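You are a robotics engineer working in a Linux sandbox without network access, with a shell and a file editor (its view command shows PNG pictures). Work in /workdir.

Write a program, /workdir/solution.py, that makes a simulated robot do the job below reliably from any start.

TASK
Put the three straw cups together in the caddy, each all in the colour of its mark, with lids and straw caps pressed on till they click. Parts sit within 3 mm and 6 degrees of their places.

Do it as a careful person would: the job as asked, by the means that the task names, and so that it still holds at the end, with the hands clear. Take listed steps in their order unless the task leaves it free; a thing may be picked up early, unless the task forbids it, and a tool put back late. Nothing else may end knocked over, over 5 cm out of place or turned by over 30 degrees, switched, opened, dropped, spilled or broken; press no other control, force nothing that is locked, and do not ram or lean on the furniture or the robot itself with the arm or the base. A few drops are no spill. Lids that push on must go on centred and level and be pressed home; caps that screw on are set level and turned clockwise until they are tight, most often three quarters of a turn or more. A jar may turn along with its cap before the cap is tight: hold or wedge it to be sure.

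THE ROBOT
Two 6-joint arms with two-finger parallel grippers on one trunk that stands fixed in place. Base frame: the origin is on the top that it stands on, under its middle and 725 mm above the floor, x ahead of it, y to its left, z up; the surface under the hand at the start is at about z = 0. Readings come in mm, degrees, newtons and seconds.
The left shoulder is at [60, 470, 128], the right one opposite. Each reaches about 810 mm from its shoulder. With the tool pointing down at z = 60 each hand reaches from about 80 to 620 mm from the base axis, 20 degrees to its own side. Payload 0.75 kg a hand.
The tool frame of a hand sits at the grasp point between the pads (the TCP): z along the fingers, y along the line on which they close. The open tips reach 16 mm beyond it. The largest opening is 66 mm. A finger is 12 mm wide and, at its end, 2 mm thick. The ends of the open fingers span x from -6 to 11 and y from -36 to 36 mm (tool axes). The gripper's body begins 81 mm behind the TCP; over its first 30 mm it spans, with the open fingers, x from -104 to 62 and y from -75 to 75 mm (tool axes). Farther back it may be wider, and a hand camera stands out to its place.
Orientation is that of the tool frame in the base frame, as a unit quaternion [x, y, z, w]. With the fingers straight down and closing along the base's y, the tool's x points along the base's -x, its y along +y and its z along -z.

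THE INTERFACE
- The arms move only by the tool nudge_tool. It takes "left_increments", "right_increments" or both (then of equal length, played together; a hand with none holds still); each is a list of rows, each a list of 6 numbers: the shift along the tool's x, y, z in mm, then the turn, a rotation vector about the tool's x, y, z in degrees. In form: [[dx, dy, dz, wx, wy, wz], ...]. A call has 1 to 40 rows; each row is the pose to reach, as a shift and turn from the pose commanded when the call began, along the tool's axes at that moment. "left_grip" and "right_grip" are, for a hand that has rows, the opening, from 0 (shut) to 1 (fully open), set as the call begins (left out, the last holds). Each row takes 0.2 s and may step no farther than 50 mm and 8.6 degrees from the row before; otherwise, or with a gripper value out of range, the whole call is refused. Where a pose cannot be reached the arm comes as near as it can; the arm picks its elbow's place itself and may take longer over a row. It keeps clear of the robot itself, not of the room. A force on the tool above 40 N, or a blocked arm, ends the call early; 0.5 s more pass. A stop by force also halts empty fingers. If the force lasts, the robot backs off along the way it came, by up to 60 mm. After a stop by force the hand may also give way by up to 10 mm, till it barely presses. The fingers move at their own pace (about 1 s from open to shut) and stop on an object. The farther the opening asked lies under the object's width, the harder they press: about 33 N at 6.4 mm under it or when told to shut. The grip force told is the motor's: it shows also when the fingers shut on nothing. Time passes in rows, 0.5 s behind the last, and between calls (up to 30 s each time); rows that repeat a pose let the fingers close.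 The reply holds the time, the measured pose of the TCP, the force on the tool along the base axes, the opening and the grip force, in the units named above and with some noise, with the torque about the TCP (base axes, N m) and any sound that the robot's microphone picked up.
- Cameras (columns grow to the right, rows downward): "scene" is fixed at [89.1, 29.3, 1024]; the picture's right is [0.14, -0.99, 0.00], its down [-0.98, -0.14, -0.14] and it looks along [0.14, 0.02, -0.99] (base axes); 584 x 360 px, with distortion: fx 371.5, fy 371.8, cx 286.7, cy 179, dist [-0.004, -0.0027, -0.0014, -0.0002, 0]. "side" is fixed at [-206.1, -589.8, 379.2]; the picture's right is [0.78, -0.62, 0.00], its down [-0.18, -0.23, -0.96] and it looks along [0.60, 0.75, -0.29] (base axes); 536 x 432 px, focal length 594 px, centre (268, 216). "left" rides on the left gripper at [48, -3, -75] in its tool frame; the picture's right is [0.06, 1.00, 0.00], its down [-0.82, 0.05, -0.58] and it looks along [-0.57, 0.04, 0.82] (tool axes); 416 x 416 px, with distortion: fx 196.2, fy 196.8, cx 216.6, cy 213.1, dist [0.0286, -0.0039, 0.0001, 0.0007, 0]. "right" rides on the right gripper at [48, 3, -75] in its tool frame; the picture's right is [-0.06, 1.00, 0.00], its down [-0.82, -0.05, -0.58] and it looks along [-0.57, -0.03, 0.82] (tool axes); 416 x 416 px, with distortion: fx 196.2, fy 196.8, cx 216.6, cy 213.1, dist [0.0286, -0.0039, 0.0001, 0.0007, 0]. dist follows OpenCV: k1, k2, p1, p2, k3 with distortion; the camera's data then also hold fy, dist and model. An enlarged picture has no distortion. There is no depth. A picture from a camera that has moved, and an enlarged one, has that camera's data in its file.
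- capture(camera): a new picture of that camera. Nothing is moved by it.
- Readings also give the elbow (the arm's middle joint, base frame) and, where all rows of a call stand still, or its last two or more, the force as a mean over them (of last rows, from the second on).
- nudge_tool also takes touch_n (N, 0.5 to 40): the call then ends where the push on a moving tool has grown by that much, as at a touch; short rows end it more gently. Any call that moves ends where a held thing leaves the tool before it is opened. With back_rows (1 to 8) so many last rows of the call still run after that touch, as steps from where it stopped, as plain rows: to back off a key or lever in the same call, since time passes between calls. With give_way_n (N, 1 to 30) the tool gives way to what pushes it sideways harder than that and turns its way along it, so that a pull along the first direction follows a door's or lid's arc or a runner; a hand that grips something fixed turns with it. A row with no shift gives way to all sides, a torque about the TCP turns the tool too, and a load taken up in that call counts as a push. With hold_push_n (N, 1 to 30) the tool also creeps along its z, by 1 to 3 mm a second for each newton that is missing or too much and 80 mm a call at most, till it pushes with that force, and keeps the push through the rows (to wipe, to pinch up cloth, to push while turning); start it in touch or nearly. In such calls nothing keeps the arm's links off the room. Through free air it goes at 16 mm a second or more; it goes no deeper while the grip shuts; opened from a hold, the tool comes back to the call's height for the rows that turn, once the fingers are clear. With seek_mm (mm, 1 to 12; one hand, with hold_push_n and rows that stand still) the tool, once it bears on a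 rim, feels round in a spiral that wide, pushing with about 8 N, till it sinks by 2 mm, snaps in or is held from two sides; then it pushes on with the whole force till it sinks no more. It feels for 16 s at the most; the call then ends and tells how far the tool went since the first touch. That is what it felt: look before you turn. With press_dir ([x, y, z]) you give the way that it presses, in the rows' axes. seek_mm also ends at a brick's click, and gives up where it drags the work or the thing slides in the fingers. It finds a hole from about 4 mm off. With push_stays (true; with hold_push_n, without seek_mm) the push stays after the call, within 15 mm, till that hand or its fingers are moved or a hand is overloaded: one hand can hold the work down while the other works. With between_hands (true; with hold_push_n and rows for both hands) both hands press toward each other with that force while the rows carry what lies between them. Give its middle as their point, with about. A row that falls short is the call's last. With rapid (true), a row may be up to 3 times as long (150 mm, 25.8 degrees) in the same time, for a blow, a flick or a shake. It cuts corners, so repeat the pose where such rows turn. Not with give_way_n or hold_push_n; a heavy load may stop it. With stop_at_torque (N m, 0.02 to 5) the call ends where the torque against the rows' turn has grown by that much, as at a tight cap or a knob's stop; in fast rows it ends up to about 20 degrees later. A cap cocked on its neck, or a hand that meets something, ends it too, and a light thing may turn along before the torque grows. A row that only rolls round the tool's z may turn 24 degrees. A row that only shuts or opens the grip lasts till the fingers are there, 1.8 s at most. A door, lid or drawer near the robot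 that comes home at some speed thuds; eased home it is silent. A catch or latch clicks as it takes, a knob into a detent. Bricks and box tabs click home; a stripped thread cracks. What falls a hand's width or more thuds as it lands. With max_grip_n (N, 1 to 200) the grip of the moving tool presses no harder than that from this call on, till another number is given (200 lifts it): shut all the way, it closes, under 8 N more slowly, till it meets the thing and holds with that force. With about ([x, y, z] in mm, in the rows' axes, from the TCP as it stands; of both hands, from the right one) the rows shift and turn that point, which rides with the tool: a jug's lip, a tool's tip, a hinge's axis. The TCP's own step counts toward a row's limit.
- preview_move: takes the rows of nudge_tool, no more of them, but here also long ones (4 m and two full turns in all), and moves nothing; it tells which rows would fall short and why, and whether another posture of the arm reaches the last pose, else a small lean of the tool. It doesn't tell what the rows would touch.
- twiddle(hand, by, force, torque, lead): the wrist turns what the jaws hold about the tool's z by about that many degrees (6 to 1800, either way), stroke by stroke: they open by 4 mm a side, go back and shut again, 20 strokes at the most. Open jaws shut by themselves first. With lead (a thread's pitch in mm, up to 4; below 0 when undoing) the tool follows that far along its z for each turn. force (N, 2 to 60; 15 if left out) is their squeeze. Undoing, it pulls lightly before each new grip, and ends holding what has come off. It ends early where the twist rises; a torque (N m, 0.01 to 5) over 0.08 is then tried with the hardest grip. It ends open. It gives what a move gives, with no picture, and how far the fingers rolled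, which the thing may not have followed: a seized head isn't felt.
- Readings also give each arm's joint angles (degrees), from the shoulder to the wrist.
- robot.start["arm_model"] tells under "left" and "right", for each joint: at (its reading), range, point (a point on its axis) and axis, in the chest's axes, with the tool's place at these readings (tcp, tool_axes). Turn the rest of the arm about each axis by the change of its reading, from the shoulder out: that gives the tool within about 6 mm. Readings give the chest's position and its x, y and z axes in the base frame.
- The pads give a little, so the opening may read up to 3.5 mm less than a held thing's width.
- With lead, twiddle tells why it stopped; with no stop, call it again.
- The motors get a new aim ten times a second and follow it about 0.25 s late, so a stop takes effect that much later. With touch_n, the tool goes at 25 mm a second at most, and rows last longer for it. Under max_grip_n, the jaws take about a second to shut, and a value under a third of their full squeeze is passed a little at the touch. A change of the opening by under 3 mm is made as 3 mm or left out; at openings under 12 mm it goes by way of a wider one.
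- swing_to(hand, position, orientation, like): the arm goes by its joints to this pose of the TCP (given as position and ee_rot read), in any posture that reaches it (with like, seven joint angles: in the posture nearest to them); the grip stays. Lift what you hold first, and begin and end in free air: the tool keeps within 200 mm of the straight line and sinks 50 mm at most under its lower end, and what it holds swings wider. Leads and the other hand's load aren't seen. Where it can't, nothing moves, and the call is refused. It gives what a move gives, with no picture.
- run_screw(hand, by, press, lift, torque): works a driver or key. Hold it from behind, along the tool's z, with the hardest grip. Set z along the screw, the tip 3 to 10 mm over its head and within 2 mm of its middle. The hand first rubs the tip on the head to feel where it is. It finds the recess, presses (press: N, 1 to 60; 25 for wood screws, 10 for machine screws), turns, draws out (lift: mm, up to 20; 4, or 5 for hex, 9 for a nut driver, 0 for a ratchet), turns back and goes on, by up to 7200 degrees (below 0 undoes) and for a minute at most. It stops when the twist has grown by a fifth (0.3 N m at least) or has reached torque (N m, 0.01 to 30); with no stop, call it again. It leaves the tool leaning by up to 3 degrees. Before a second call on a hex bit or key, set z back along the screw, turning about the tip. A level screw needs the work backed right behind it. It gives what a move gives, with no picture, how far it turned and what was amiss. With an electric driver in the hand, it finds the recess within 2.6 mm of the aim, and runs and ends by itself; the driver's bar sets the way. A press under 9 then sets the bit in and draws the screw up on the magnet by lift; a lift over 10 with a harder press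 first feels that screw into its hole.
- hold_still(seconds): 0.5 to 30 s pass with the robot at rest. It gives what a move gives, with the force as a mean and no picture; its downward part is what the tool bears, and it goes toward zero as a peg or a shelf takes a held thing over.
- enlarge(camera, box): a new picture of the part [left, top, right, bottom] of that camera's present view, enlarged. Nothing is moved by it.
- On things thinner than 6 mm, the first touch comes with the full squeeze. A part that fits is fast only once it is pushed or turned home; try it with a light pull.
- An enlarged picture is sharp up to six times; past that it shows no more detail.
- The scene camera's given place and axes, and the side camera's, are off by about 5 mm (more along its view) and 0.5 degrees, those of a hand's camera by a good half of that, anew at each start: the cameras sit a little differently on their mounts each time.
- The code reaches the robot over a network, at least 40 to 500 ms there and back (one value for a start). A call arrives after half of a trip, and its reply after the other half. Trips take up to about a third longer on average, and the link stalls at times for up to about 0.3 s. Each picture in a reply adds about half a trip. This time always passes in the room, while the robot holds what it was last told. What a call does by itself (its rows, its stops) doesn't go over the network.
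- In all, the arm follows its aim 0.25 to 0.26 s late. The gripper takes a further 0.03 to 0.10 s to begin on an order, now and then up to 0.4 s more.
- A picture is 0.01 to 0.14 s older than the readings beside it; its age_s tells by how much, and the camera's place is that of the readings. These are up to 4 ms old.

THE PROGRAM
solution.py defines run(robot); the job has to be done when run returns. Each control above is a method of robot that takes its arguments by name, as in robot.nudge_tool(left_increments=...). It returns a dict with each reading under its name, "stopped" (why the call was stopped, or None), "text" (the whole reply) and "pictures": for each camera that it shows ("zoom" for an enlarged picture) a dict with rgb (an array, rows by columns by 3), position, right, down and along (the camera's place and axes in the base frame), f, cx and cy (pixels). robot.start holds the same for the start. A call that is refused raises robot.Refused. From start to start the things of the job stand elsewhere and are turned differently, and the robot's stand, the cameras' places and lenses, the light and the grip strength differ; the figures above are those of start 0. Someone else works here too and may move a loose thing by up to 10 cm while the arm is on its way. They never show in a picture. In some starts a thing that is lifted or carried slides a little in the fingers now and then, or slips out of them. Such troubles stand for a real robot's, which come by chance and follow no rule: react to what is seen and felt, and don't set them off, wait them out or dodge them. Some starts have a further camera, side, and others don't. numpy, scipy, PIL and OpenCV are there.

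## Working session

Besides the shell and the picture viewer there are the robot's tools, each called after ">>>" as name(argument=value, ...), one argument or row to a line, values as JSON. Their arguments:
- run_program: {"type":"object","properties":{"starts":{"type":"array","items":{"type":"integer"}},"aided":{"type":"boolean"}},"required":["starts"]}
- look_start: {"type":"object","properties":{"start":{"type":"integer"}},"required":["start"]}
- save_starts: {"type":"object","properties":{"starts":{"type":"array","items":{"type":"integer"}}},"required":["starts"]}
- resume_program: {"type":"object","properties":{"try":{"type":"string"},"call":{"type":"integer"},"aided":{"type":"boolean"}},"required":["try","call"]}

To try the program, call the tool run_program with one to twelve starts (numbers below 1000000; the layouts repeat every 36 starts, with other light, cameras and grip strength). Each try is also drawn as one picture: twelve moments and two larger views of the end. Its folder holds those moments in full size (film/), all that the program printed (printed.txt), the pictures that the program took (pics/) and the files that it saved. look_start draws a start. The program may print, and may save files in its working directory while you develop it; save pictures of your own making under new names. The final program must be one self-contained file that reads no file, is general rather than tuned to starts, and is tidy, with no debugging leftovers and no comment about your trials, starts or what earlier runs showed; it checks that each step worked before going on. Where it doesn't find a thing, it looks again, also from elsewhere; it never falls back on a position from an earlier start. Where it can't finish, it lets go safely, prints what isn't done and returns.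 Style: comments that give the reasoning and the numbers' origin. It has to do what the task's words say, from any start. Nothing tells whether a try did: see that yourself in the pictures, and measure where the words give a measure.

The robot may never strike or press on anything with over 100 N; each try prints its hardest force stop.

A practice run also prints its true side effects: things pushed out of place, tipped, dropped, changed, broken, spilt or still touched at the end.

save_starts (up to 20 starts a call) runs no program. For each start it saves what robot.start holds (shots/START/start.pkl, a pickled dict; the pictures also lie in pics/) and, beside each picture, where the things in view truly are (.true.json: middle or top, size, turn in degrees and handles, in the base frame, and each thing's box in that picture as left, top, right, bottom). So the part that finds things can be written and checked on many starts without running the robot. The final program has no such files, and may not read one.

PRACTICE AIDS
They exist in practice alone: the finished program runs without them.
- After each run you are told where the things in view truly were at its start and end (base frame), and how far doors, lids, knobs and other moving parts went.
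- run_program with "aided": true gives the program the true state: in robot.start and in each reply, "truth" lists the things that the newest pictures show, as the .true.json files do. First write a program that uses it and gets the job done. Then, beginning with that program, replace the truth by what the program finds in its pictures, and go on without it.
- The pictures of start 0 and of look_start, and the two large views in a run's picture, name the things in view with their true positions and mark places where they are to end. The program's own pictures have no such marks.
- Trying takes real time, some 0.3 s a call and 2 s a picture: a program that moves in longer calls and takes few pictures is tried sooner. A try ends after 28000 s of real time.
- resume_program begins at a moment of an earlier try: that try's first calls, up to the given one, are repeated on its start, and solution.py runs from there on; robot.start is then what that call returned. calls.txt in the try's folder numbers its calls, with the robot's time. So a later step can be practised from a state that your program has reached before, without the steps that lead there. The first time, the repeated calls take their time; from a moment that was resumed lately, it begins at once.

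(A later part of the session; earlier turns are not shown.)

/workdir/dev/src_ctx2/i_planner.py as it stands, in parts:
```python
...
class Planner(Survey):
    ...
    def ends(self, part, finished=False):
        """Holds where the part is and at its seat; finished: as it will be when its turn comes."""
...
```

```bash
cd /workdir && python3 - <<'EOF'
import cv2, glob, numpy as np
ims=[]
for r in sorted(glob.glob('runs/02[56]_*')):
    fs=sorted(glob.glob(r+'/film/*.png'))
    if not ims: print(fs)
    sc=[f for f in fs if cv2.imread(f).shape[1]>cv2.imread(f).shape[0]]
    im=cv2.imread(sc[-1]); 
    f=cv2.imread(r+'/film.png')[400:600,960:1280]
    im=cv2.resize(f[30:130,90:230],None,fx=2.4,fy=2.4,interpolation=cv2.INTER_CUBIC)
    cv2.putText(im,r.split('start')[1],(4,20),0,0.7,(255,0,0),2); ims.append(im)
cv2.imwrite('dev/ends.png',np.vstack([np.hstack(ims[k:k+4]) for k in range(0,12,4)]))
EOF
cmp solution.py runs/026_start309/solution.py && echo same
```

```text
['runs/025_start110/film/00_0s.png', 'runs/025_start110/film/01_54s.png', 'runs/025_start110/film/02_84s.png', 'runs/025_start110/film/03_139s.png', 'runs/025_start110/film/04_191s.png', 'runs/025_start110/film/05_245s.png', 'runs/025_start110/film/06_306s.png', 'runs/025_start110/film/07_414s.png', 'runs/025_start110/film/08_522s.png', 'runs/025_start110/film/09_671s.png', 'runs/025_start110/film/10_738s.png', 'runs/025_start110/film/11_778s.png']
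same
```

View /workdir/dev/ends.png

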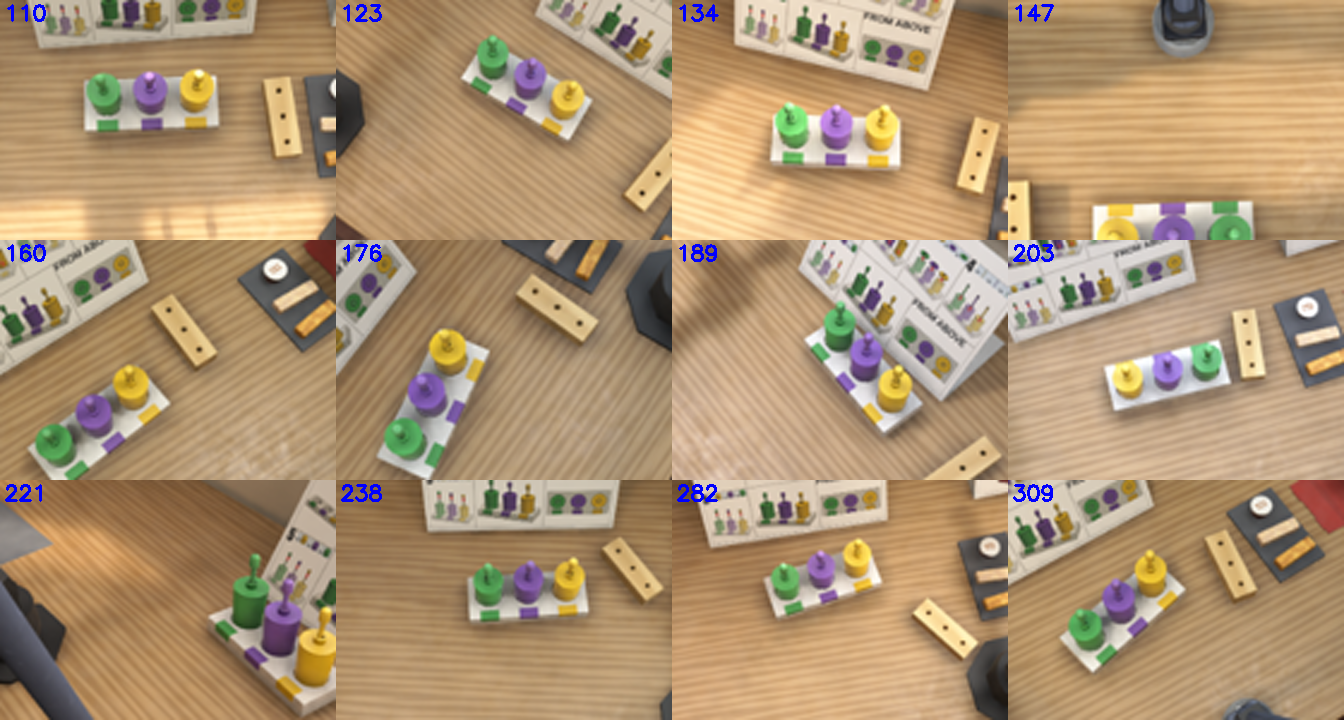

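>>> run_program(
  starts=[360,397,436,474,511,548],
)

```text
start 360: the program ran to its end; ended at 945 s after 485 calls; force stops 0; side effects: none; picture: runs/027_start360/film.png
truly, at the start (base frame, mm): cup caddy middle [319.0, 89.0, 16.0], turned -95.0 degrees; green beaker middle [351.0, 284.0, 44.0], turned 139.0 degrees; green straw middle [420.0, -155.0, 75.0], turned -15.0 degrees; purple beaker middle [451.0, 132.0, 44.0], turned 69.0 degrees; purple straw middle [324.0, -129.0, 75.0], turned -15.0 degrees; yellow beaker middle [420.0, 403.0, 44.0], turned 90.0 degrees; yellow straw middle [372.0, -142.0, 75.0], turned -15.0 degrees; green beaker lid middle [133.0, 11.0, 11.0], turned 157.0 degrees; green straw cap middle [217.0, -53.0, 9.0], turned 46.0 degrees; purple beaker lid middle [220.0, -176.0, 11.0], turned 3.0 degrees; purple straw cap middle [179.0, 116.0, 9.0], turned 159.0 degrees; yellow beaker lid middle [250.0, 280.0, 11.0], turned 95.0 degrees; yellow straw cap middle [408.0, 4.0, 9.0], turned 172.0 degrees; straw holder middle [372.0, -142.0, 16.0], turned -15.0 degrees; syrup tub middle [370.0, -295.0, 22.0], turned -90.0 degrees; sugared toast stick middle [305.0, -295.0, 18.0], turned -95.0 degrees
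truly, at the end (base frame, mm): cup caddy middle [319.0, 89.0, 16.0], turned -95.0 degrees; green beaker middle [333.0, 171.0, 54.0], turned 139.0 degrees; green straw middle [333.0, 171.0, 84.0], turned -32.0 degrees; purple beaker middle [325.0, 89.0, 54.0], turned 70.0 degrees; purple straw middle [324.0, 89.0, 84.0], turned -12.0 degrees; yellow beaker middle [317.0, 7.0, 54.0], turned -6.0 degrees; yellow straw middle [317.0, 7.0, 84.0], turned -20.0 degrees; green beaker lid middle [333.0, 171.0, 102.0], turned 13.0 degrees; green straw cap middle [333.0, 170.0, 154.0], turned 145.0 degrees; purple beaker lid middle [325.0, 89.0, 102.0], turned 135.0 degrees; purple straw cap middle [324.0, 89.0, 154.0], turned -174.0 degrees; yellow beaker lid middle [317.0, 7.0, 102.0], turned 60.0 degrees; yellow straw cap middle [317.0, 7.0, 154.0], turned -145.0 degrees; red pizza box front wall middle [320.0, -476.0, 2.0], turned to -0.0 degrees (shut 90.0, open 0.0); red pizza box middle [320.0, -583.0, 2.0], turned -180.0 degrees; red pizza box wall top middle [320.0, -447.0, 2.0], turned to -0.0 degrees (shut 90.0, open 0.0)
truly, parts that move: red pizza box front wall turns from 90 (shut) to 0 (open) degrees: -0 at the start, -0 to -0 on the way, -0 at the end; red pizza box wall top turns from 90 (shut) to 0 (open) degrees: -0 at the start, -0 to -0 on the way, -0 at the end; red pizza box right front ear turns from 90 (shut) to 0 (open) degrees: -0 at the start, -0 to -0 on the way, -0 at the end
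All three cups are together in the caddy.

start 397: the program ran to its end; ended at 706 s after 469 calls; force stops 0; side effects: none; picture: runs/027_start397/film.png
truly, at the start (base frame, mm): cup caddy middle [356.0, -89.0, 16.0], turned -90.0 degrees; green beaker middle [406.0, 126.0, 44.0], turned 67.0 degrees; green straw middle [255.0, -272.0, 75.0], turned -11.0 degrees; purple beaker middle [248.0, -23.0, 44.0], turned 111.0 degrees; purple straw middle [157.0, -252.0, 75.0], turned -11.0 degrees; yellow beaker middle [218.0, 191.0, 44.0], turned -8.0 degrees; yellow straw middle [206.0, -262.0, 75.0], turned -11.0 degrees; green beaker lid middle [92.0, -51.0, 11.0], turned 78.0 degrees; green straw cap middle [249.0, -357.0, 9.0], turned -134.0 degrees; purple beaker lid middle [182.0, 107.0, 11.0], turned -6.0 degrees; purple straw cap middle [313.0, -291.0, 9.0], turned 88.0 degrees; yellow beaker lid middle [247.0, -151.0, 11.0], turned -96.0 degrees; yellow straw cap middle [72.0, -149.0, 9.0], turned 56.0 degrees; straw holder middle [206.0, -262.0, 16.0], turned -11.0 degrees; straw cup leaflet middle [594.0, 3.0, 133.0], turned -87.0 degrees; sugared toast stick middle [305.0, -495.0, 18.0], turned -95.0 degrees
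truly, at the end (base frame, mm): cup caddy middle [356.0, -89.0, 16.0], turned -90.0 degrees; green beaker middle [362.0, -7.0, 54.0], turned 68.0 degrees; green straw middle [361.0, -8.0, 84.0], turned -110.0 degrees; purple beaker middle [362.0, -89.0, 54.0], turned 170.0 degrees; purple straw middle [362.0, -88.0, 84.0], turned -17.0 degrees; yellow beaker middle [362.0, -171.0, 54.0], turned 28.0 degrees; yellow straw middle [361.0, -170.0, 84.0], turned 88.0 degrees; green beaker lid middle [362.0, -7.0, 102.0], turned -40.0 degrees; green straw cap middle [362.0, -7.0, 154.0], turned -179.0 degrees; purple beaker lid middle [362.0, -89.0, 102.0], turned -90.0 degrees; purple straw cap middle [362.0, -88.0, 154.0], turned 164.0 degrees; yellow beaker lid middle [362.0, -171.0, 102.0], turned -72.0 degrees; yellow straw cap middle [362.0, -171.0, 154.0], turned 180.0 degrees; sugared toast stick middle [305.0, -495.0, 18.0], turned -95.0 degrees; golden toast stick middle [245.0, -495.0, 18.0], turned -86.0 degrees; syrup tub middle [370.0, -495.0, 22.0], turned -90.0 degrees
All three cups are together in the caddy.

start 436: the program ran to its end; ended at 786 s after 493 calls; force stops 0; side effects: none; picture: runs/027_start436/film.png
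truly, at the start (base frame, mm): cup caddy middle [389.0, 95.0, 16.0], turned -115.0 degrees; green beaker middle [231.0, 85.0, 44.0], turned 122.0 degrees; green straw middle [363.0, -188.0, 75.0], turned -2.0 degrees; purple beaker middle [355.0, 302.0, 44.0], turned 118.0 degrees; purple straw middle [263.0, -185.0, 75.0], turned -2.0 degrees; yellow beaker middle [100.0, 334.0, 44.0], turned 49.0 degrees; yellow straw middle [313.0, -186.0, 75.0], turned -2.0 degrees; green beaker lid middle [249.0, 301.0, 11.0], turned 82.0 degrees; green straw cap middle [107.0, 122.0, 9.0], turned -15.0 degrees; purple beaker lid middle [150.0, 219.0, 11.0], turned -133.0 degrees; purple straw cap middle [421.0, -208.0, 9.0], turned 100.0 degrees; yellow beaker lid middle [181.0, -143.0, 11.0], turned 101.0 degrees; yellow straw cap middle [117.0, 31.0, 9.0], turned -4.0 degrees; straw holder middle [313.0, -186.0, 16.0], turned -2.0 degrees; syrup tub middle [370.0, -295.0, 22.0], turned -90.0 degrees; sugared toast stick middle [305.0, -295.0, 18.0], turned -95.0 degrees
truly, at the end (base frame, mm): cup caddy middle [389.0, 95.0, 16.0], turned -115.0 degrees; green beaker middle [429.0, 166.0, 54.0], turned 123.0 degrees; green straw middle [430.0, 166.0, 84.0], turned -63.0 degrees; purple beaker middle [394.0, 91.0, 54.0], turned 158.0 degrees; purple straw middle [394.0, 91.0, 84.0], turned 18.0 degrees; yellow beaker middle [359.0, 17.0, 54.0], turned 11.0 degrees; yellow straw middle [359.0, 17.0, 84.0], turned -4.0 degrees; green beaker lid middle [429.0, 166.0, 102.0], turned 107.0 degrees; green straw cap middle [429.0, 166.0, 154.0], turned -152.0 degrees; purple beaker lid middle [394.0, 91.0, 102.0], turned -97.0 degrees; purple straw cap middle [394.0, 91.0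, 154.0], turned 122.0 degrees; yellow beaker lid middle [359.0, 17.0, 102.0], turned 111.0 degrees; yellow straw cap middle [359.0, 17.0, 154.0], turned 180.0 degrees; red pizza box front wall middle [320.0, -476.0, 2.0], turned to -0.0 degrees (shut 90.0, open 0.0); red pizza box middle [320.0, -583.0, 2.0], turned -180.0 degrees; red pizza box wall top middle [320.0, -447.0, 2.0], turned to -0.0 degrees (shut 90.0, open 0.0)
truly, parts that move: red pizza box front wall turns from 90 (shut) to 0 (open) degrees: -0 at the start, -0 to -0 on the way, -0 at the end; red pizza box wall top turns from 90 (shut) to 0 (open) degrees: -0 at the start, -0 to -0 on the way, -0 at the end
Trouble: the green cap is not where it was
All three cups are together in the caddy.

start 474: the program ran to its end; ended at 812 s after 463 calls; force stops 0; side effects: none; picture: runs/027_start474/film.png
truly, at the start (base frame, mm): cup caddy middle [407.0, 57.0, 16.0], turned 88.0 degrees; green beaker middle [189.0, 395.0, 44.0], turned -69.0 degrees; green straw middle [365.0, -125.0, 75.0], turned 11.0 degrees; purple beaker middle [358.0, 429.0, 44.0], turned 53.0 degrees; purple straw middle [266.0, -145.0, 75.0], turned 11.0 degrees; yellow beaker middle [432.0, 247.0, 44.0], turned 96.0 degrees; yellow straw middle [316.0, -135.0, 75.0], turned 11.0 degrees; green beaker lid middle [184.0, -1.0, 11.0], turned -14.0 degrees; green straw cap middle [534.0, -183.0, 9.0], turned 34.0 degrees; purple beaker lid middle [215.0, 131.0, 11.0], turned -52.0 degrees; purple straw cap middle [286.0, 135.0, 9.0], turned 103.0 degrees; yellow beaker lid middle [84.0, 147.0, 11.0], turned -56.0 degrees; yellow straw cap middle [286.0, -42.0, 9.0], turned -83.0 degrees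; red pizza box left front ear middle [422.0, -476.0, 2.0], turned to -0.0 degrees (shut 90.0, open 0.0); pizza box leaflet middle [604.0, -515.0, 133.0], turned -90.0 degrees; red pizza box front wall middle [320.0, -476.0, 2.0], turned to -0.0 degrees (shut 90.0, open 0.0)
truly, at the end (base frame, mm): cup caddy middle [407.0, 57.0, 16.0], turned 88.0 degrees; green beaker middle [399.0, -24.0, 54.0], turned 99.0 degrees; green straw middle [399.0, -25.0, 84.0], turned -135.0 degrees; purple beaker middle [402.0, 57.0, 54.0], turned 51.0 degrees; purple straw middle [402.0, 57.0, 84.0], turned 12.0 degrees; yellow beaker middle [404.0, 139.0, 54.0], turned -21.0 degrees; yellow straw middle [404.0, 138.0, 84.0], turned 40.0 degrees; green beaker lid middle [399.0, -24.0, 102.0], turned -14.0 degrees; green straw cap middle [399.0, -25.0, 154.0], turned 148.0 degrees; purple beaker lid middle [402.0, 57.0, 102.0], turned -171.0 degrees; purple straw cap middle [402.0, 57.0, 154.0], turned 178.0 degrees; yellow beaker lid middle [404.0, 139.0, 102.0], turned 178.0 degrees; yellow straw cap middle [403.0, 138.0, 154.0], turned -148.0 degrees; red pizza box front wall middle [320.0, -476.0, 2.0], turned to -0.0 degrees (shut 90.0, open 0.0); red pizza box middle [320.0, -583.0, 2.0], turned -180.0 degrees; red pizza box wall top middle [320.0, -447.0, 2.0], turned to -0.0 degrees (shut 90.0, open 0.0)
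truly, parts that move: red pizza box left front ear turns from 90 (shut) to 0 (open) degrees: -0 at the start, -0 to -0 on the way, -0 at the end; red pizza box front wall turns from 90 (shut) to 0 (open) degrees: -0 at the start, -0 to -0 on the way, -0 at the end; red pizza box wall top turns from 90 (shut) to 0 (open) degrees: -0 at the start, -0 to -0 on the way, -0 at the end; red pizza box right front ear turns from 90 (shut) to 0 (open) degrees: -0 at the start, -0 to -0 on the way, -0 at the end
All three cups are together in the caddy.

start 511: the program ran to its end; ended at 1081 s after 586 calls; force stops 0; side effects: none; picture: runs/027_start511/film.png
truly, at the start (base frame, mm): cup caddy middle [354.0, 0.0, 16.0], turned -90.0 degrees; green beaker middle [164.0, 301.0, 44.0], turned 125.0 degrees; green straw middle [356.0, -228.0, 75.0], turned -9.0 degrees; purple beaker middle [451.0, 94.0, 44.0], turned 81.0 degrees; purple straw middle [257.0, -212.0, 75.0], turned -9.0 degrees; yellow beaker middle [328.0, 308.0, 44.0], turned -79.0 degrees; yellow straw middle [307.0, -220.0, 75.0], turned -9.0 degrees; green beaker lid middle [158.0, -13.0, 11.0], turned -43.0 degrees; green straw cap middle [569.0, -278.0, 9.0], turned 110.0 degrees; purple beaker lid middle [268.0, 204.0, 11.0], turned 79.0 degrees; purple straw cap middle [270.0, -8.0, 9.0], turned -35.0 degrees; yellow beaker lid middle [153.0, 202.0, 11.0], turned 147.0 degrees; yellow straw cap middle [455.0, -2.0, 9.0], turned 142.0 degrees; straw holder middle [307.0, -220.0, 16.0], turned -9.0 degrees; straw cup leaflet middle [601.0, -3.0, 133.0], turned -90.0 degrees; syrup tub middle [370.0, -395.0, 22.0], turned -90.0 degrees
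truly, at the end (base frame, mm): cup caddy middle [354.0, 0.0, 16.0], turned -90.0 degrees; green beaker middle [359.0, 83.0, 54.0], turned 125.0 degrees; green straw middle [359.0, 82.0, 84.0], turned 1.0 degrees; purple beaker middle [360.0, 1.0, 54.0], turned -28.0 degrees; purple straw middle [360.0, 1.0, 84.0], turned -14.0 degrees; yellow beaker middle [359.0, -81.0, 54.0], turned -176.0 degrees; yellow straw middle [359.0, -81.0, 84.0], turned -1.0 degrees; green beaker lid middle [359.0, 83.0, 102.0], turned -41.0 degrees; green straw cap middle [359.0, 82.0, 154.0], turned -146.0 degrees; purple beaker lid middle [360.0, 1.0, 102.0], turned -31.0 degrees; purple straw cap middle [360.0, 1.0, 154.0], turned -146.0 degrees; yellow beaker lid middle [359.0, -81.0, 102.0], turned 62.0 degrees; yellow straw cap middle [359.0, -81.0, 154.0], turned 157.0 degrees; red pizza box inner wall middle [320.0, -519.0, 2.0], turned to 0.0 degrees (shut 90.0, open 0.0); red pizza box wall top middle [320.0, -547.0, 2.0], turned to -0.0 degrees (shut 90.0, open 0.0); red pizza box front wall middle [320.0, -576.0, 2.0], turned to -0.0 degrees (shut 90.0, open 0.0)
truly, parts that move: red pizza box inner wall turns from 90 (shut) to 0 (open) degrees: 0 at the start, 0 to 0 on the way, 0 at the end; red pizza box wall top turns from 90 (shut) to 0 (open) degrees: -0 at the start, -0 to -0 on the way, -0 at the end; red pizza box front wall turns from 90 (shut) to 0 (open) degrees: -0 at the start, -0 to -0 on the way, -0 at the end
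Trouble: the yellow cap lies the other way round
Trouble: the purple lid is not where it was
Trouble: the yellow lid is not where it was
Trouble: the yellow lid is not where it was
All three cups are together in the caddy.

start 548: the program ran to its end; ended at 750 s after 479 calls; force stops 0; side effects: none; picture: runs/027_start548/film.png
truly, at the start (base frame, mm): cup caddy middle [357.0, 33.0, 16.0], turned -86.0 degrees; green beaker middle [335.0, 244.0, 44.0], turned 50.0 degrees; green straw middle [361.0, -270.0, 75.0], turned -19.0 degrees; purple beaker middle [516.0, 265.0, 44.0], turned -140.0 degrees; purple straw middle [266.0, -238.0, 75.0], turned -19.0 degrees; yellow beaker middle [232.0, 234.0, 44.0], turned -77.0 degrees; yellow straw middle [314.0, -254.0, 75.0], turned -19.0 degrees; green beaker lid middle [96.0, 208.0, 11.0], turned -12.0 degrees; green straw cap middle [466.0, -100.0, 9.0], turned -59.0 degrees; purple beaker lid middle [235.0, 11.0, 11.0], turned 133.0 degrees; purple straw cap middle [474.0, -44.0, 9.0], turned 56.0 degrees; yellow beaker lid middle [115.0, -119.0, 11.0], turned 90.0 degrees; yellow straw cap middle [301.0, -153.0, 9.0], turned -13.0 degrees; straw holder middle [314.0, -254.0, 16.0], turned -19.0 degrees; straw cup leaflet middle [607.0, -16.0, 133.0], turned -88.0 degrees; syrup tub middle [370.0, -395.0, 22.0], turned -90.0 degrees
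truly, at the end (base frame, mm): cup caddy middle [357.0, 33.0, 16.0], turned -86.0 degrees; green beaker middle [356.0, 115.0, 54.0], turned 48.0 degrees; green straw middle [355.0, 115.0, 84.0], turned 7.0 degrees; purple beaker middle [363.0, 33.0, 54.0], turned -115.0 degrees; purple straw middle [363.0, 33.0, 84.0], turned 6.0 degrees; yellow beaker middle [369.0, -48.0, 54.0], turned -137.0 degrees; yellow straw middle [368.0, -48.0, 84.0], turned 20.0 degrees; green beaker lid middle [356.0, 115.0, 102.0], turned -12.0 degrees; green straw cap middle [356.0, 115.0, 154.0], turned -168.0 degrees; purple beaker lid middle [363.0, 33.0, 102.0], turned 134.0 degrees; purple straw cap middle [363.0, 34.0, 154.0], turned 158.0 degrees; yellow beaker lid middle [369.0, -48.0, 102.0], turned 102.0 degrees; yellow straw cap middle [368.0, -48.0, 154.0], turned 176.0 degrees; red pizza box inner wall middle [320.0, -519.0, 2.0], turned to 0.0 degrees (shut 90.0, open 0.0); red pizza box wall top middle [320.0, -547.0, 2.0], turned to -0.0 degrees (shut 90.0, open 0.0); red pizza box front wall middle [320.0, -576.0, 2.0], turned to -0.0 degrees (shut 90.0, open 0.0)
truly, parts that move: red pizza box inner wall turns from 90 (shut) to 0 (open) degrees: 0 at the start, 0 to 0 on the way, 0 at the end; red pizza box wall top turns from 90 (shut) to 0 (open) degrees: -0 at the start, -0 to -0 on the way, -0 at the end; red pizza box front wall turns from 90 (shut) to 0 (open) degrees: -0 at the start, -0 to -0 on the way, -0 at the end
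Trouble: the green lid is not where it was
All three cups are together in the caddy.
```

>>> run_program(
  starts=[730,767,804,841,878,917],
)

```text
start 730: the program ran to its end; ended at 810 s after 451 calls; force stops 0; side effects: none; picture: runs/028_start730/film.png
truly, at the start (base frame, mm): cup caddy middle [386.0, 78.0, 16.0], turned -77.0 degrees; green beaker middle [244.0, 311.0, 44.0], turned 57.0 degrees; green straw middle [399.0, -108.0, 75.0], turned 12.0 degrees; purple beaker middle [451.0, 327.0, 44.0], turned -67.0 degrees; purple straw middle [301.0, -130.0, 75.0], turned 12.0 degrees; yellow beaker middle [360.0, 259.0, 44.0], turned -179.0 degrees; yellow straw middle [350.0, -119.0, 75.0], turned 12.0 degrees; green beaker lid middle [200.0, 31.0, 11.0], turned -102.0 degrees; green straw cap middle [129.0, -93.0, 9.0], turned -100.0 degrees; purple beaker lid middle [47.0, 176.0, 11.0], turned 96.0 degrees; purple straw cap middle [272.0, -37.0, 9.0], turned -120.0 degrees; yellow beaker lid middle [184.0, 128.0, 11.0], turned 54.0 degrees; yellow straw cap middle [265.0, 165.0, 9.0], turned -85.0 degrees; straw holder middle [350.0, -119.0, 16.0], turned 12.0 degrees; straw cup leaflet middle [610.0, 46.0, 133.0], turned -90.0 degrees; sugared toast stick middle [305.0, -295.0, 18.0], turned -95.0 degrees
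truly, at the end (base frame, mm): cup caddy middle [386.0, 78.0, 16.0], turned -77.0 degrees; green beaker middle [373.0, 159.0, 54.0], turned 104.0 degrees; green straw middle [373.0, 159.0, 84.0], turned 39.0 degrees; purple beaker middle [392.0, 80.0, 54.0], turned -138.0 degrees; purple straw middle [392.0, 80.0, 84.0], turned 22.0 degrees; yellow beaker middle [410.0, 0.0, 54.0], turned -116.0 degrees; yellow straw middle [410.0, 0.0, 84.0], turned 26.0 degrees; green beaker lid middle [373.0, 159.0, 102.0], turned -104.0 degrees; green straw cap middle [373.0, 159.0, 154.0], turned 72.0 degrees; purple beaker lid middle [392.0, 80.0, 102.0], turned 113.0 degrees; purple straw cap middle [392.0, 80.0, 154.0], turned -168.0 degrees; yellow beaker lid middle [410.0, 0.0, 102.0], turned -18.0 degrees; yellow straw cap middle [410.0, 0.0, 154.0], turned 164.0 degrees; red pizza box front wall middle [320.0, -476.0, 2.0], turned to -0.0 degrees (shut 90.0, open 0.0); red pizza box middle [320.0, -583.0, 2.0], turned -180.0 degrees; red pizza box right front ear middle [218.0, -476.0, 2.0], turned to -0.0 degrees (shut 90.0, open 0.0)
truly, parts that move: red pizza box front wall turns from 90 (shut) to 0 (open) degrees: -0 at the start, -0 to -0 on the way, -0 at the end; red pizza box wall top turns from 90 (shut) to 0 (open) degrees: -0 at the start, -0 to -0 on the way, -0 at the end; red pizza box right front ear turns from 90 (shut) to 0 (open) degrees: -0 at the start, -0 to -0 on the way, -0 at the end
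All three cups are together in the caddy.

start 767: the program ran to its end; ended at 772 s after 473 calls; force stops 0; side effects: none; picture: runs/028_start767/film.png
truly, at the start (base frame, mm): cup caddy middle [354.0, 100.0, 16.0], turned -90.0 degrees; green beaker middle [459.0, 42.0, 44.0], turned -2.0 degrees; green straw middle [451.0, -142.0, 75.0], turned -5.0 degrees; purple beaker middle [515.0, 320.0, 44.0], turned 74.0 degrees; purple straw middle [351.0, -134.0, 75.0], turned -5.0 degrees; yellow beaker middle [326.0, 388.0, 44.0], turned -172.0 degrees; yellow straw middle [401.0, -138.0, 75.0], turned -5.0 degrees; green beaker lid middle [240.0, 279.0, 11.0], turned -4.0 degrees; green straw cap middle [396.0, -71.0, 9.0], turned -142.0 degrees; purple beaker lid middle [201.0, -46.0, 11.0], turned 126.0 degrees; purple straw cap middle [257.0, 95.0, 9.0], turned -153.0 degrees; yellow beaker lid middle [145.0, 260.0, 11.0], turned 57.0 degrees; yellow straw cap middle [217.0, 163.0, 9.0], turned 163.0 degrees; straw holder middle [401.0, -138.0, 16.0], turned -5.0 degrees; straw cup leaflet middle [608.0, -4.0, 133.0], turned -90.0 degrees; syrup tub middle [370.0, -295.0, 22.0], turned -90.0 degrees
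truly, at the end (base frame, mm): cup caddy middle [354.0, 100.0, 16.0], turned -90.0 degrees; green beaker middle [360.0, 182.0, 54.0], turned -77.0 degrees; green straw middle [360.0, 181.0, 84.0], turned 23.0 degrees; purple beaker middle [360.0, 101.0, 54.0], turned 74.0 degrees; purple straw middle [360.0, 100.0, 84.0], turned 15.0 degrees; yellow beaker middle [360.0, 17.0, 54.0], turned 92.0 degrees; yellow straw middle [361.0, 17.0, 84.0], turned -7.0 degrees; green beaker lid middle [360.0, 182.0, 102.0], turned -18.0 degrees; green straw cap middle [360.0, 183.0, 154.0], turned 146.0 degrees; purple beaker lid middle [360.0, 101.0, 102.0], turned 162.0 degrees; purple straw cap middle [360.0, 100.0, 154.0], turned 179.0 degrees; yellow beaker lid middle [360.0, 17.0, 102.0], turned 57.0 degrees; yellow straw cap middle [360.0, 18.0, 154.0], turned -179.0 degrees; red pizza box front wall middle [320.0, -476.0, 2.0], turned to -0.0 degrees (shut 90.0, open 0.0); red pizza box middle [320.0, -583.0, 2.0], turned -180.0 degrees; red pizza box wall top middle [320.0, -447.0, 2.0], turned to -0.0 degrees (shut 90.0, open 0.0)
truly, parts that move: red pizza box right front ear turns from 90 (shut) to 0 (open) degrees: -0 at the start, -0 to -0 on the way, -0 at the end; red pizza box right side turns from 90 (shut) to 0 (open) degrees: -0 at the start, -0 to -0 on the way, -0 at the end; red pizza box front wall turns from 90 (shut) to 0 (open) degrees: -0 at the start, -0 to -0 on the way, -0 at the end; red pizza box wall top turns from 90 (shut) to 0 (open) degrees: -0 at the start, -0 to -0 on the way, -0 at the end
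Trouble: the green beaker is not where it was
All three cups are together in the caddy.

start 804: the program ran to its end; ended at 688 s after 475 calls; force stops 0; side effects: none; picture: runs/028_start804/film.png
truly, at the start (base frame, mm): cup caddy middle [387.0, -37.0, 16.0], turned 74.0 degrees; green beaker middle [151.0, 165.0, 44.0], turned -6.0 degrees; green straw middle [278.0, -264.0, 75.0], turned -21.0 degrees; purple beaker middle [431.0, 251.0, 44.0], turned -92.0 degrees; purple straw middle [185.0, -229.0, 75.0], turned -21.0 degrees; yellow beaker middle [309.0, 329.0, 44.0], turned 109.0 degrees; yellow straw middle [232.0, -247.0, 75.0], turned -21.0 degrees; green beaker lid middle [314.0, 180.0, 11.0], turned -176.0 degrees; green straw cap middle [142.0, -82.0, 9.0], turned -86.0 degrees; purple beaker lid middle [236.0, -111.0, 11.0], turned -177.0 degrees; purple straw cap middle [89.0, 62.0, 9.0], turned -44.0 degrees; yellow beaker lid middle [245.0, 67.0, 11.0], turned -15.0 degrees; yellow straw cap middle [216.0, -5.0, 9.0], turned -95.0 degrees; straw holder middle [232.0, -247.0, 16.0], turned -21.0 degrees; syrup tub middle [370.0, -395.0, 22.0], turned -90.0 degrees; sugared toast stick middle [305.0, -395.0, 18.0], turned -95.0 degrees
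truly, at the end (base frame, mm): cup caddy middle [387.0, -37.0, 16.0], turned 74.0 degrees; green beaker middle [358.0, -114.0, 54.0], turned -8.0 degrees; green straw middle [358.0, -115.0, 84.0], turned -109.0 degrees; purple beaker middle [380.0, -36.0, 54.0], turned -174.0 degrees; purple straw middle [380.0, -36.0, 84.0], turned -22.0 degrees; yellow beaker middle [404.0, 43.0, 54.0], turned 108.0 degrees; yellow straw middle [403.0, 44.0, 84.0], turned -34.0 degrees; green beaker lid middle [358.0, -114.0, 102.0], turned 98.0 degrees; green straw cap middle [358.0, -115.0, 154.0], turned -166.0 degrees; purple beaker lid middle [380.0, -36.0, 102.0], turned -130.0 degrees; purple straw cap middle [380.0, -36.0, 154.0], turned 164.0 degrees; yellow beaker lid middle [404.0, 43.0, 102.0], turned -124.0 degrees; yellow straw cap middle [404.0, 43.0, 154.0], turned 83.0 degrees; red pizza box inner wall middle [320.0, -519.0, 2.0], turned to 0.0 degrees (shut 90.0, open 0.0); red pizza box wall top middle [320.0, -547.0, 2.0], turned to -0.0 degrees (shut 90.0, open 0.0); red pizza box front wall middle [320.0, -576.0, 2.0], turned to -0.0 degrees (shut 90.0, open 0.0)
truly, parts that move: red pizza box inner wall turns from 90 (shut) to 0 (open) degrees: 0 at the start, 0 to 0 on the way, 0 at the end; red pizza box wall top turns from 90 (shut) to 0 (open) degrees: -0 at the start, -0 to -0 on the way, -0 at the end; red pizza box front wall turns from 90 (shut) to 0 (open) degrees: -0 at the start, -0 to -0 on the way, -0 at the end
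All three cups are together in the caddy.

start 841: the program ran to its end; ended at 817 s after 494 calls; force stops 0; side effects: none; picture: runs/028_start841/film.png
truly, at the start (base frame, mm): cup caddy middle [304.0, -86.0, 16.0], turned -89.0 degrees; green beaker middle [300.0, 187.0, 44.0], turned 177.0 degrees; green straw middle [328.0, -340.0, 75.0], turned -16.0 degrees; purple beaker middle [428.0, 136.0, 44.0], turned 45.0 degrees; purple straw middle [232.0, -313.0, 75.0], turned -16.0 degrees; yellow beaker middle [195.0, 146.0, 44.0], turned -130.0 degrees; yellow straw middle [280.0, -326.0, 75.0], turned -16.0 degrees; green beaker lid middle [74.0, -151.0, 11.0], turned 20.0 degrees; green straw cap middle [403.0, -318.0, 9.0], turned 101.0 degrees; purple beaker lid middle [167.0, -50.0, 11.0], turned 167.0 degrees; purple straw cap middle [458.0, -353.0, 9.0], turned -16.0 degrees; yellow beaker lid middle [441.0, -33.0, 11.0], turned -175.0 degrees; yellow straw cap middle [422.0, -214.0, 9.0], turned -99.0 degrees; straw holder middle [280.0, -326.0, 16.0], turned -16.0 degrees; sugared toast stick middle [305.0, -495.0, 18.0], turned -95.0 degrees; syrup tub middle [370.0, -495.0, 22.0], turned -90.0 degrees
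truly, at the end (base frame, mm): cup caddy middle [304.0, -86.0, 16.0], turned -89.0 degrees; green beaker middle [308.0, -5.0, 54.0], turned 178.0 degrees; green straw middle [308.0, -6.0, 84.0], turned -81.0 degrees; purple beaker middle [310.0, -87.0, 54.0], turned -26.0 degrees; purple straw middle [310.0, -86.0, 84.0], turned 12.0 degrees; yellow beaker middle [312.0, -169.0, 54.0], turned 158.0 degrees; yellow straw middle [312.0, -170.0, 84.0], turned 16.0 degrees; green beaker lid middle [308.0, -5.0, 102.0], turned 23.0 degrees; green straw cap middle [308.0, -5.0, 154.0], turned -177.0 degrees; purple beaker lid middle [310.0, -87.0, 102.0], turned 179.0 degrees; purple straw cap middle [310.0, -86.0, 154.0], turned 175.0 degrees; yellow beaker lid middle [312.0, -169.0, 102.0], turned 138.0 degrees; yellow straw cap middle [312.0, -169.0, 154.0], turned -177.0 degrees; sugared toast stick middle [305.0, -495.0, 18.0], turned -95.0 degrees; golden toast stick middle [245.0, -495.0, 18.0], turned -86.0 degrees; syrup tub middle [370.0, -495.0, 22.0], turned -90.0 degrees
Trouble: the purple cap lies the other way round
All three cups are together in the caddy.

start 878: the program ran to its end; ended at 892 s after 489 calls; force stops 0; side effects: none; picture: runs/028_start878/film.png
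truly, at the start (base frame, mm): cup caddy middle [409.0, -68.0, 16.0], turned -104.0 degrees; green beaker middle [333.0, 307.0, 44.0], turned 65.0 degrees; green straw middle [378.0, -338.0, 75.0], turned -12.0 degrees; purple beaker middle [422.0, 150.0, 44.0], turned -21.0 degrees; purple straw middle [280.0, -317.0, 75.0], turned -12.0 degrees; yellow beaker middle [253.0, 33.0, 44.0], turned -106.0 degrees; yellow straw middle [329.0, -327.0, 75.0], turned -12.0 degrees; green beaker lid middle [256.0, -104.0, 11.0], turned -98.0 degrees; green straw cap middle [271.0, -227.0, 9.0], turned -31.0 degrees; purple beaker lid middle [143.0, -57.0, 11.0], turned 176.0 degrees; purple straw cap middle [149.0, -125.0, 9.0], turned -115.0 degrees; yellow beaker lid middle [204.0, 208.0, 11.0], turned -170.0 degrees; yellow straw cap middle [316.0, -251.0, 9.0], turned 16.0 degrees; straw holder middle [329.0, -327.0, 16.0], turned -12.0 degrees; straw cup leaflet middle [606.0, -18.0, 133.0], turned -91.0 degrees; syrup tub middle [370.0, -445.0, 22.0], turned -90.0 degrees
truly, at the end (base frame, mm): cup caddy middle [409.0, -68.0, 16.0], turned -104.0 degrees; green beaker middle [434.0, 11.0, 54.0], turned 16.0 degrees; green straw middle [434.0, 11.0, 84.0], turned -74.0 degrees; purple beaker middle [416.0, -70.0, 54.0], turned -119.0 degrees; purple straw middle [416.0, -70.0, 84.0], turned 5.0 degrees; yellow beaker middle [395.0, -149.0, 54.0], turned -105.0 degrees; yellow straw middle [395.0, -149.0, 84.0], turned 14.0 degrees; green beaker lid middle [434.0, 11.0, 102.0], turned -67.0 degrees; green straw cap middle [434.0, 11.0, 154.0], turned 180.0 degrees; purple beaker lid middle [416.0, -70.0, 102.0], turned -136.0 degrees; purple straw cap middle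 [416.0, -70.0, 154.0], turned 180.0 degrees; yellow beaker lid middle [395.0, -149.0, 102.0], turned 117.0 degrees; yellow straw cap middle [395.0, -149.0, 154.0], turned 180.0 degrees; sugared toast stick middle [305.0, -445.0, 18.0], turned -95.0 degrees; golden toast stick middle [245.0, -445.0, 18.0], turned -86.0 degrees; syrup tub middle [370.0, -445.0, 22.0], turned -90.0 degrees
Trouble: the yellow beaker does not sit in its place
All three cups are together in the caddy.

start 917: the program ran to its end; ended at 753 s after 485 calls; force stops 0; side effects: none; picture: runs/028_start917/film.png
truly, at the start (base frame, mm): cup caddy middle [380.0, -23.0, 16.0], turned -99.0 degrees; green beaker middle [133.0, 40.0, 44.0], turned 141.0 degrees; green straw middle [352.0, -282.0, 75.0], turned -13.0 degrees; purple beaker middle [370.0, 342.0, 44.0], turned -163.0 degrees; purple straw middle [255.0, -260.0, 75.0], turned -13.0 degrees; yellow beaker middle [237.0, 186.0, 44.0], turned -162.0 degrees; yellow straw middle [303.0, -271.0, 75.0], turned -13.0 degrees; green beaker lid middle [227.0, -33.0, 11.0], turned -92.0 degrees; green straw cap middle [234.0, -136.0, 9.0], turned -37.0 degrees; purple beaker lid middle [366.0, 218.0, 11.0], turned 45.0 degrees; purple straw cap middle [195.0, -254.0, 9.0], turned -105.0 degrees; yellow beaker lid middle [232.0, 67.0, 11.0], turned -88.0 degrees; yellow straw cap middle [458.0, -226.0, 9.0], turned 147.0 degrees; straw holder middle [303.0, -271.0, 16.0], turned -13.0 degrees; straw cup leaflet middle [615.0, -3.0, 133.0], turned -90.0 degrees; syrup tub middle [370.0, -395.0, 22.0], turned -90.0 degrees
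truly, at the end (base frame, mm): cup caddy middle [380.0, -23.0, 16.0], turned -99.0 degrees; green beaker middle [397.0, 58.0, 54.0], turned 127.0 degrees; green straw middle [397.0, 58.0, 84.0], turned -101.0 degrees; purple beaker middle [385.0, -24.0, 54.0], turned 112.0 degrees; purple straw middle [386.0, -25.0, 84.0], turned 1.0 degrees; yellow beaker middle [372.0, -105.0, 54.0], turned -149.0 degrees; yellow straw middle [372.0, -104.0, 84.0], turned 17.0 degrees; green beaker lid middle [397.0, 58.0, 102.0], turned -93.0 degrees; green straw cap middle [397.0, 58.0, 154.0], turned -160.0 degrees; purple beaker lid middle [385.0, -24.0, 102.0], turned -28.0 degrees; purple straw cap middle [385.0, -24.0, 154.0], turned 152.0 degrees; yellow beaker lid middle [372.0, -105.0, 102.0], turned -124.0 degrees; yellow straw cap middle [372.0, -105.0, 154.0], turned 168.0 degrees; red pizza box inner wall middle [320.0, -519.0, 2.0], turned to 0.0 degrees (shut 90.0, open 0.0); red pizza box wall top middle [320.0, -547.0, 2.0], turned to -0.0 degrees (shut 90.0, open 0.0); red pizza box front wall middle [320.0, -576.0, 2.0], turned to -0.0 degrees (shut 90.0, open 0.0)
truly, parts that move: red pizza box inner wall turns from 90 (shut) to 0 (open) degrees: 0 at the start, 0 to 0 on the way, 0 at the end; red pizza box wall top turns from 90 (shut) to 0 (open) degrees: -0 at the start, -0 to -0 on the way, -0 at the end; red pizza box front wall turns from 90 (shut) to 0 (open) degrees: -0 at the start, -0 to -0 on the way, -0 at the end
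Trouble: not where it was: purple lid
Trouble: not where it was: purple lid
Trouble: not where it was: purple lid
All three cups are together in the caddy.
```

```bash
cd /workdir && head -c 1500 runs/028_start878/calls.txt; echo; grep -il "thud" runs/02[5678]_*/calls.txt; grep -c . runs/028_start878/calls.txt; ls runs/028_start878 runs/028_start878/film
```

```text
1 1.0 s swing_to
2 5.0 s nudge_tool
3 6.1 s swing_to
4 8.8 s nudge_tool
5 9.3 s capture
6 9.8 s enlarge
7 10.6 s enlarge
8 11.2 s enlarge
9 11.8 s enlarge
10 12.4 s enlarge
11 13.0 s enlarge
12 13.6 s enlarge
13 14.2 s enlarge
14 14.9 s enlarge
15 15.5 s enlarge
16 16.1 s enlarge
17 16.7 s enlarge
18 33.9 s nudge_tool
19 34.4 s capture
20 38.0 s nudge_tool
21 38.4 s capture
22 42.2 s nudge_tool
23 42.6 s capture
24 46.6 s nudge_tool
25 47.0 s capture
26 51.5 s nudge_tool
27 51.9 s capture
28 55.2 s nudge_tool
29 55.6 s capture
30 61.8 s nudge_tool
31 62.2 s capture
32 69.4 s nudge_tool
33 73.7 s nudge_tool
34 74.1 s capture
35 80.2 s nudge_tool
36 80.6 s capture
37 85.7 s nudge_tool
38 86.1 s capture
39 90.0 s nudge_tool
40 90.5 s capture
41 96.3 s nudge_tool
42 96.7 s capture
43 100.5 s nudge_tool
44 100.9 s capture
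45 106.3 s nudge_tool
46 106.8 s capture
47 111.8 s nudge_tool
48 122.7 s capture
49 128.3 s nudge_tool
50 128.8 s enlarge
51 131.3 s nudge_tool
52 133.4 s nudge_tool
53 136.0 s nudge_tool
54 136.4 s enlarge
55 138.4 s nudge_tool
56 140.9 s nudge_tool
57 141.3 s enlarge
58 145.0 s nudge_tool
59 145.5 s enlarge
60 146.1 s enlarge
61 148.5 s nudge_tool
62 149.0 s enlarge
63 149.6 s enlarge
64 153.2 s nudge_tool
65 155.8 s nudge_tool
66 157.9 s nudge_tool
67 160.8 s nudge_tool
68 161.2 s enlarge
69 161.8 s enlarge
70 164.7 s nudge_tool
71 168.3 s nudge_tool
72 168.7 s enlarge
73 169.3 s enlarge
74 169.9 s enlarge
75 170.6 s enlarge
76 171.2 s enlarge
77 171.8 s enla
489
runs/028_start878:
calls.txt
film
film.png
pics
printed.txt
solution.py

runs/028_start878/film:
00_0s.png
01_51s.png
02_106s.png
03_165s.png
04_214s.png
05_282s.png
06_351s.png
07_463s.png
08_591s.png
09_729s.png
10_839s.png
11_892s.png
```

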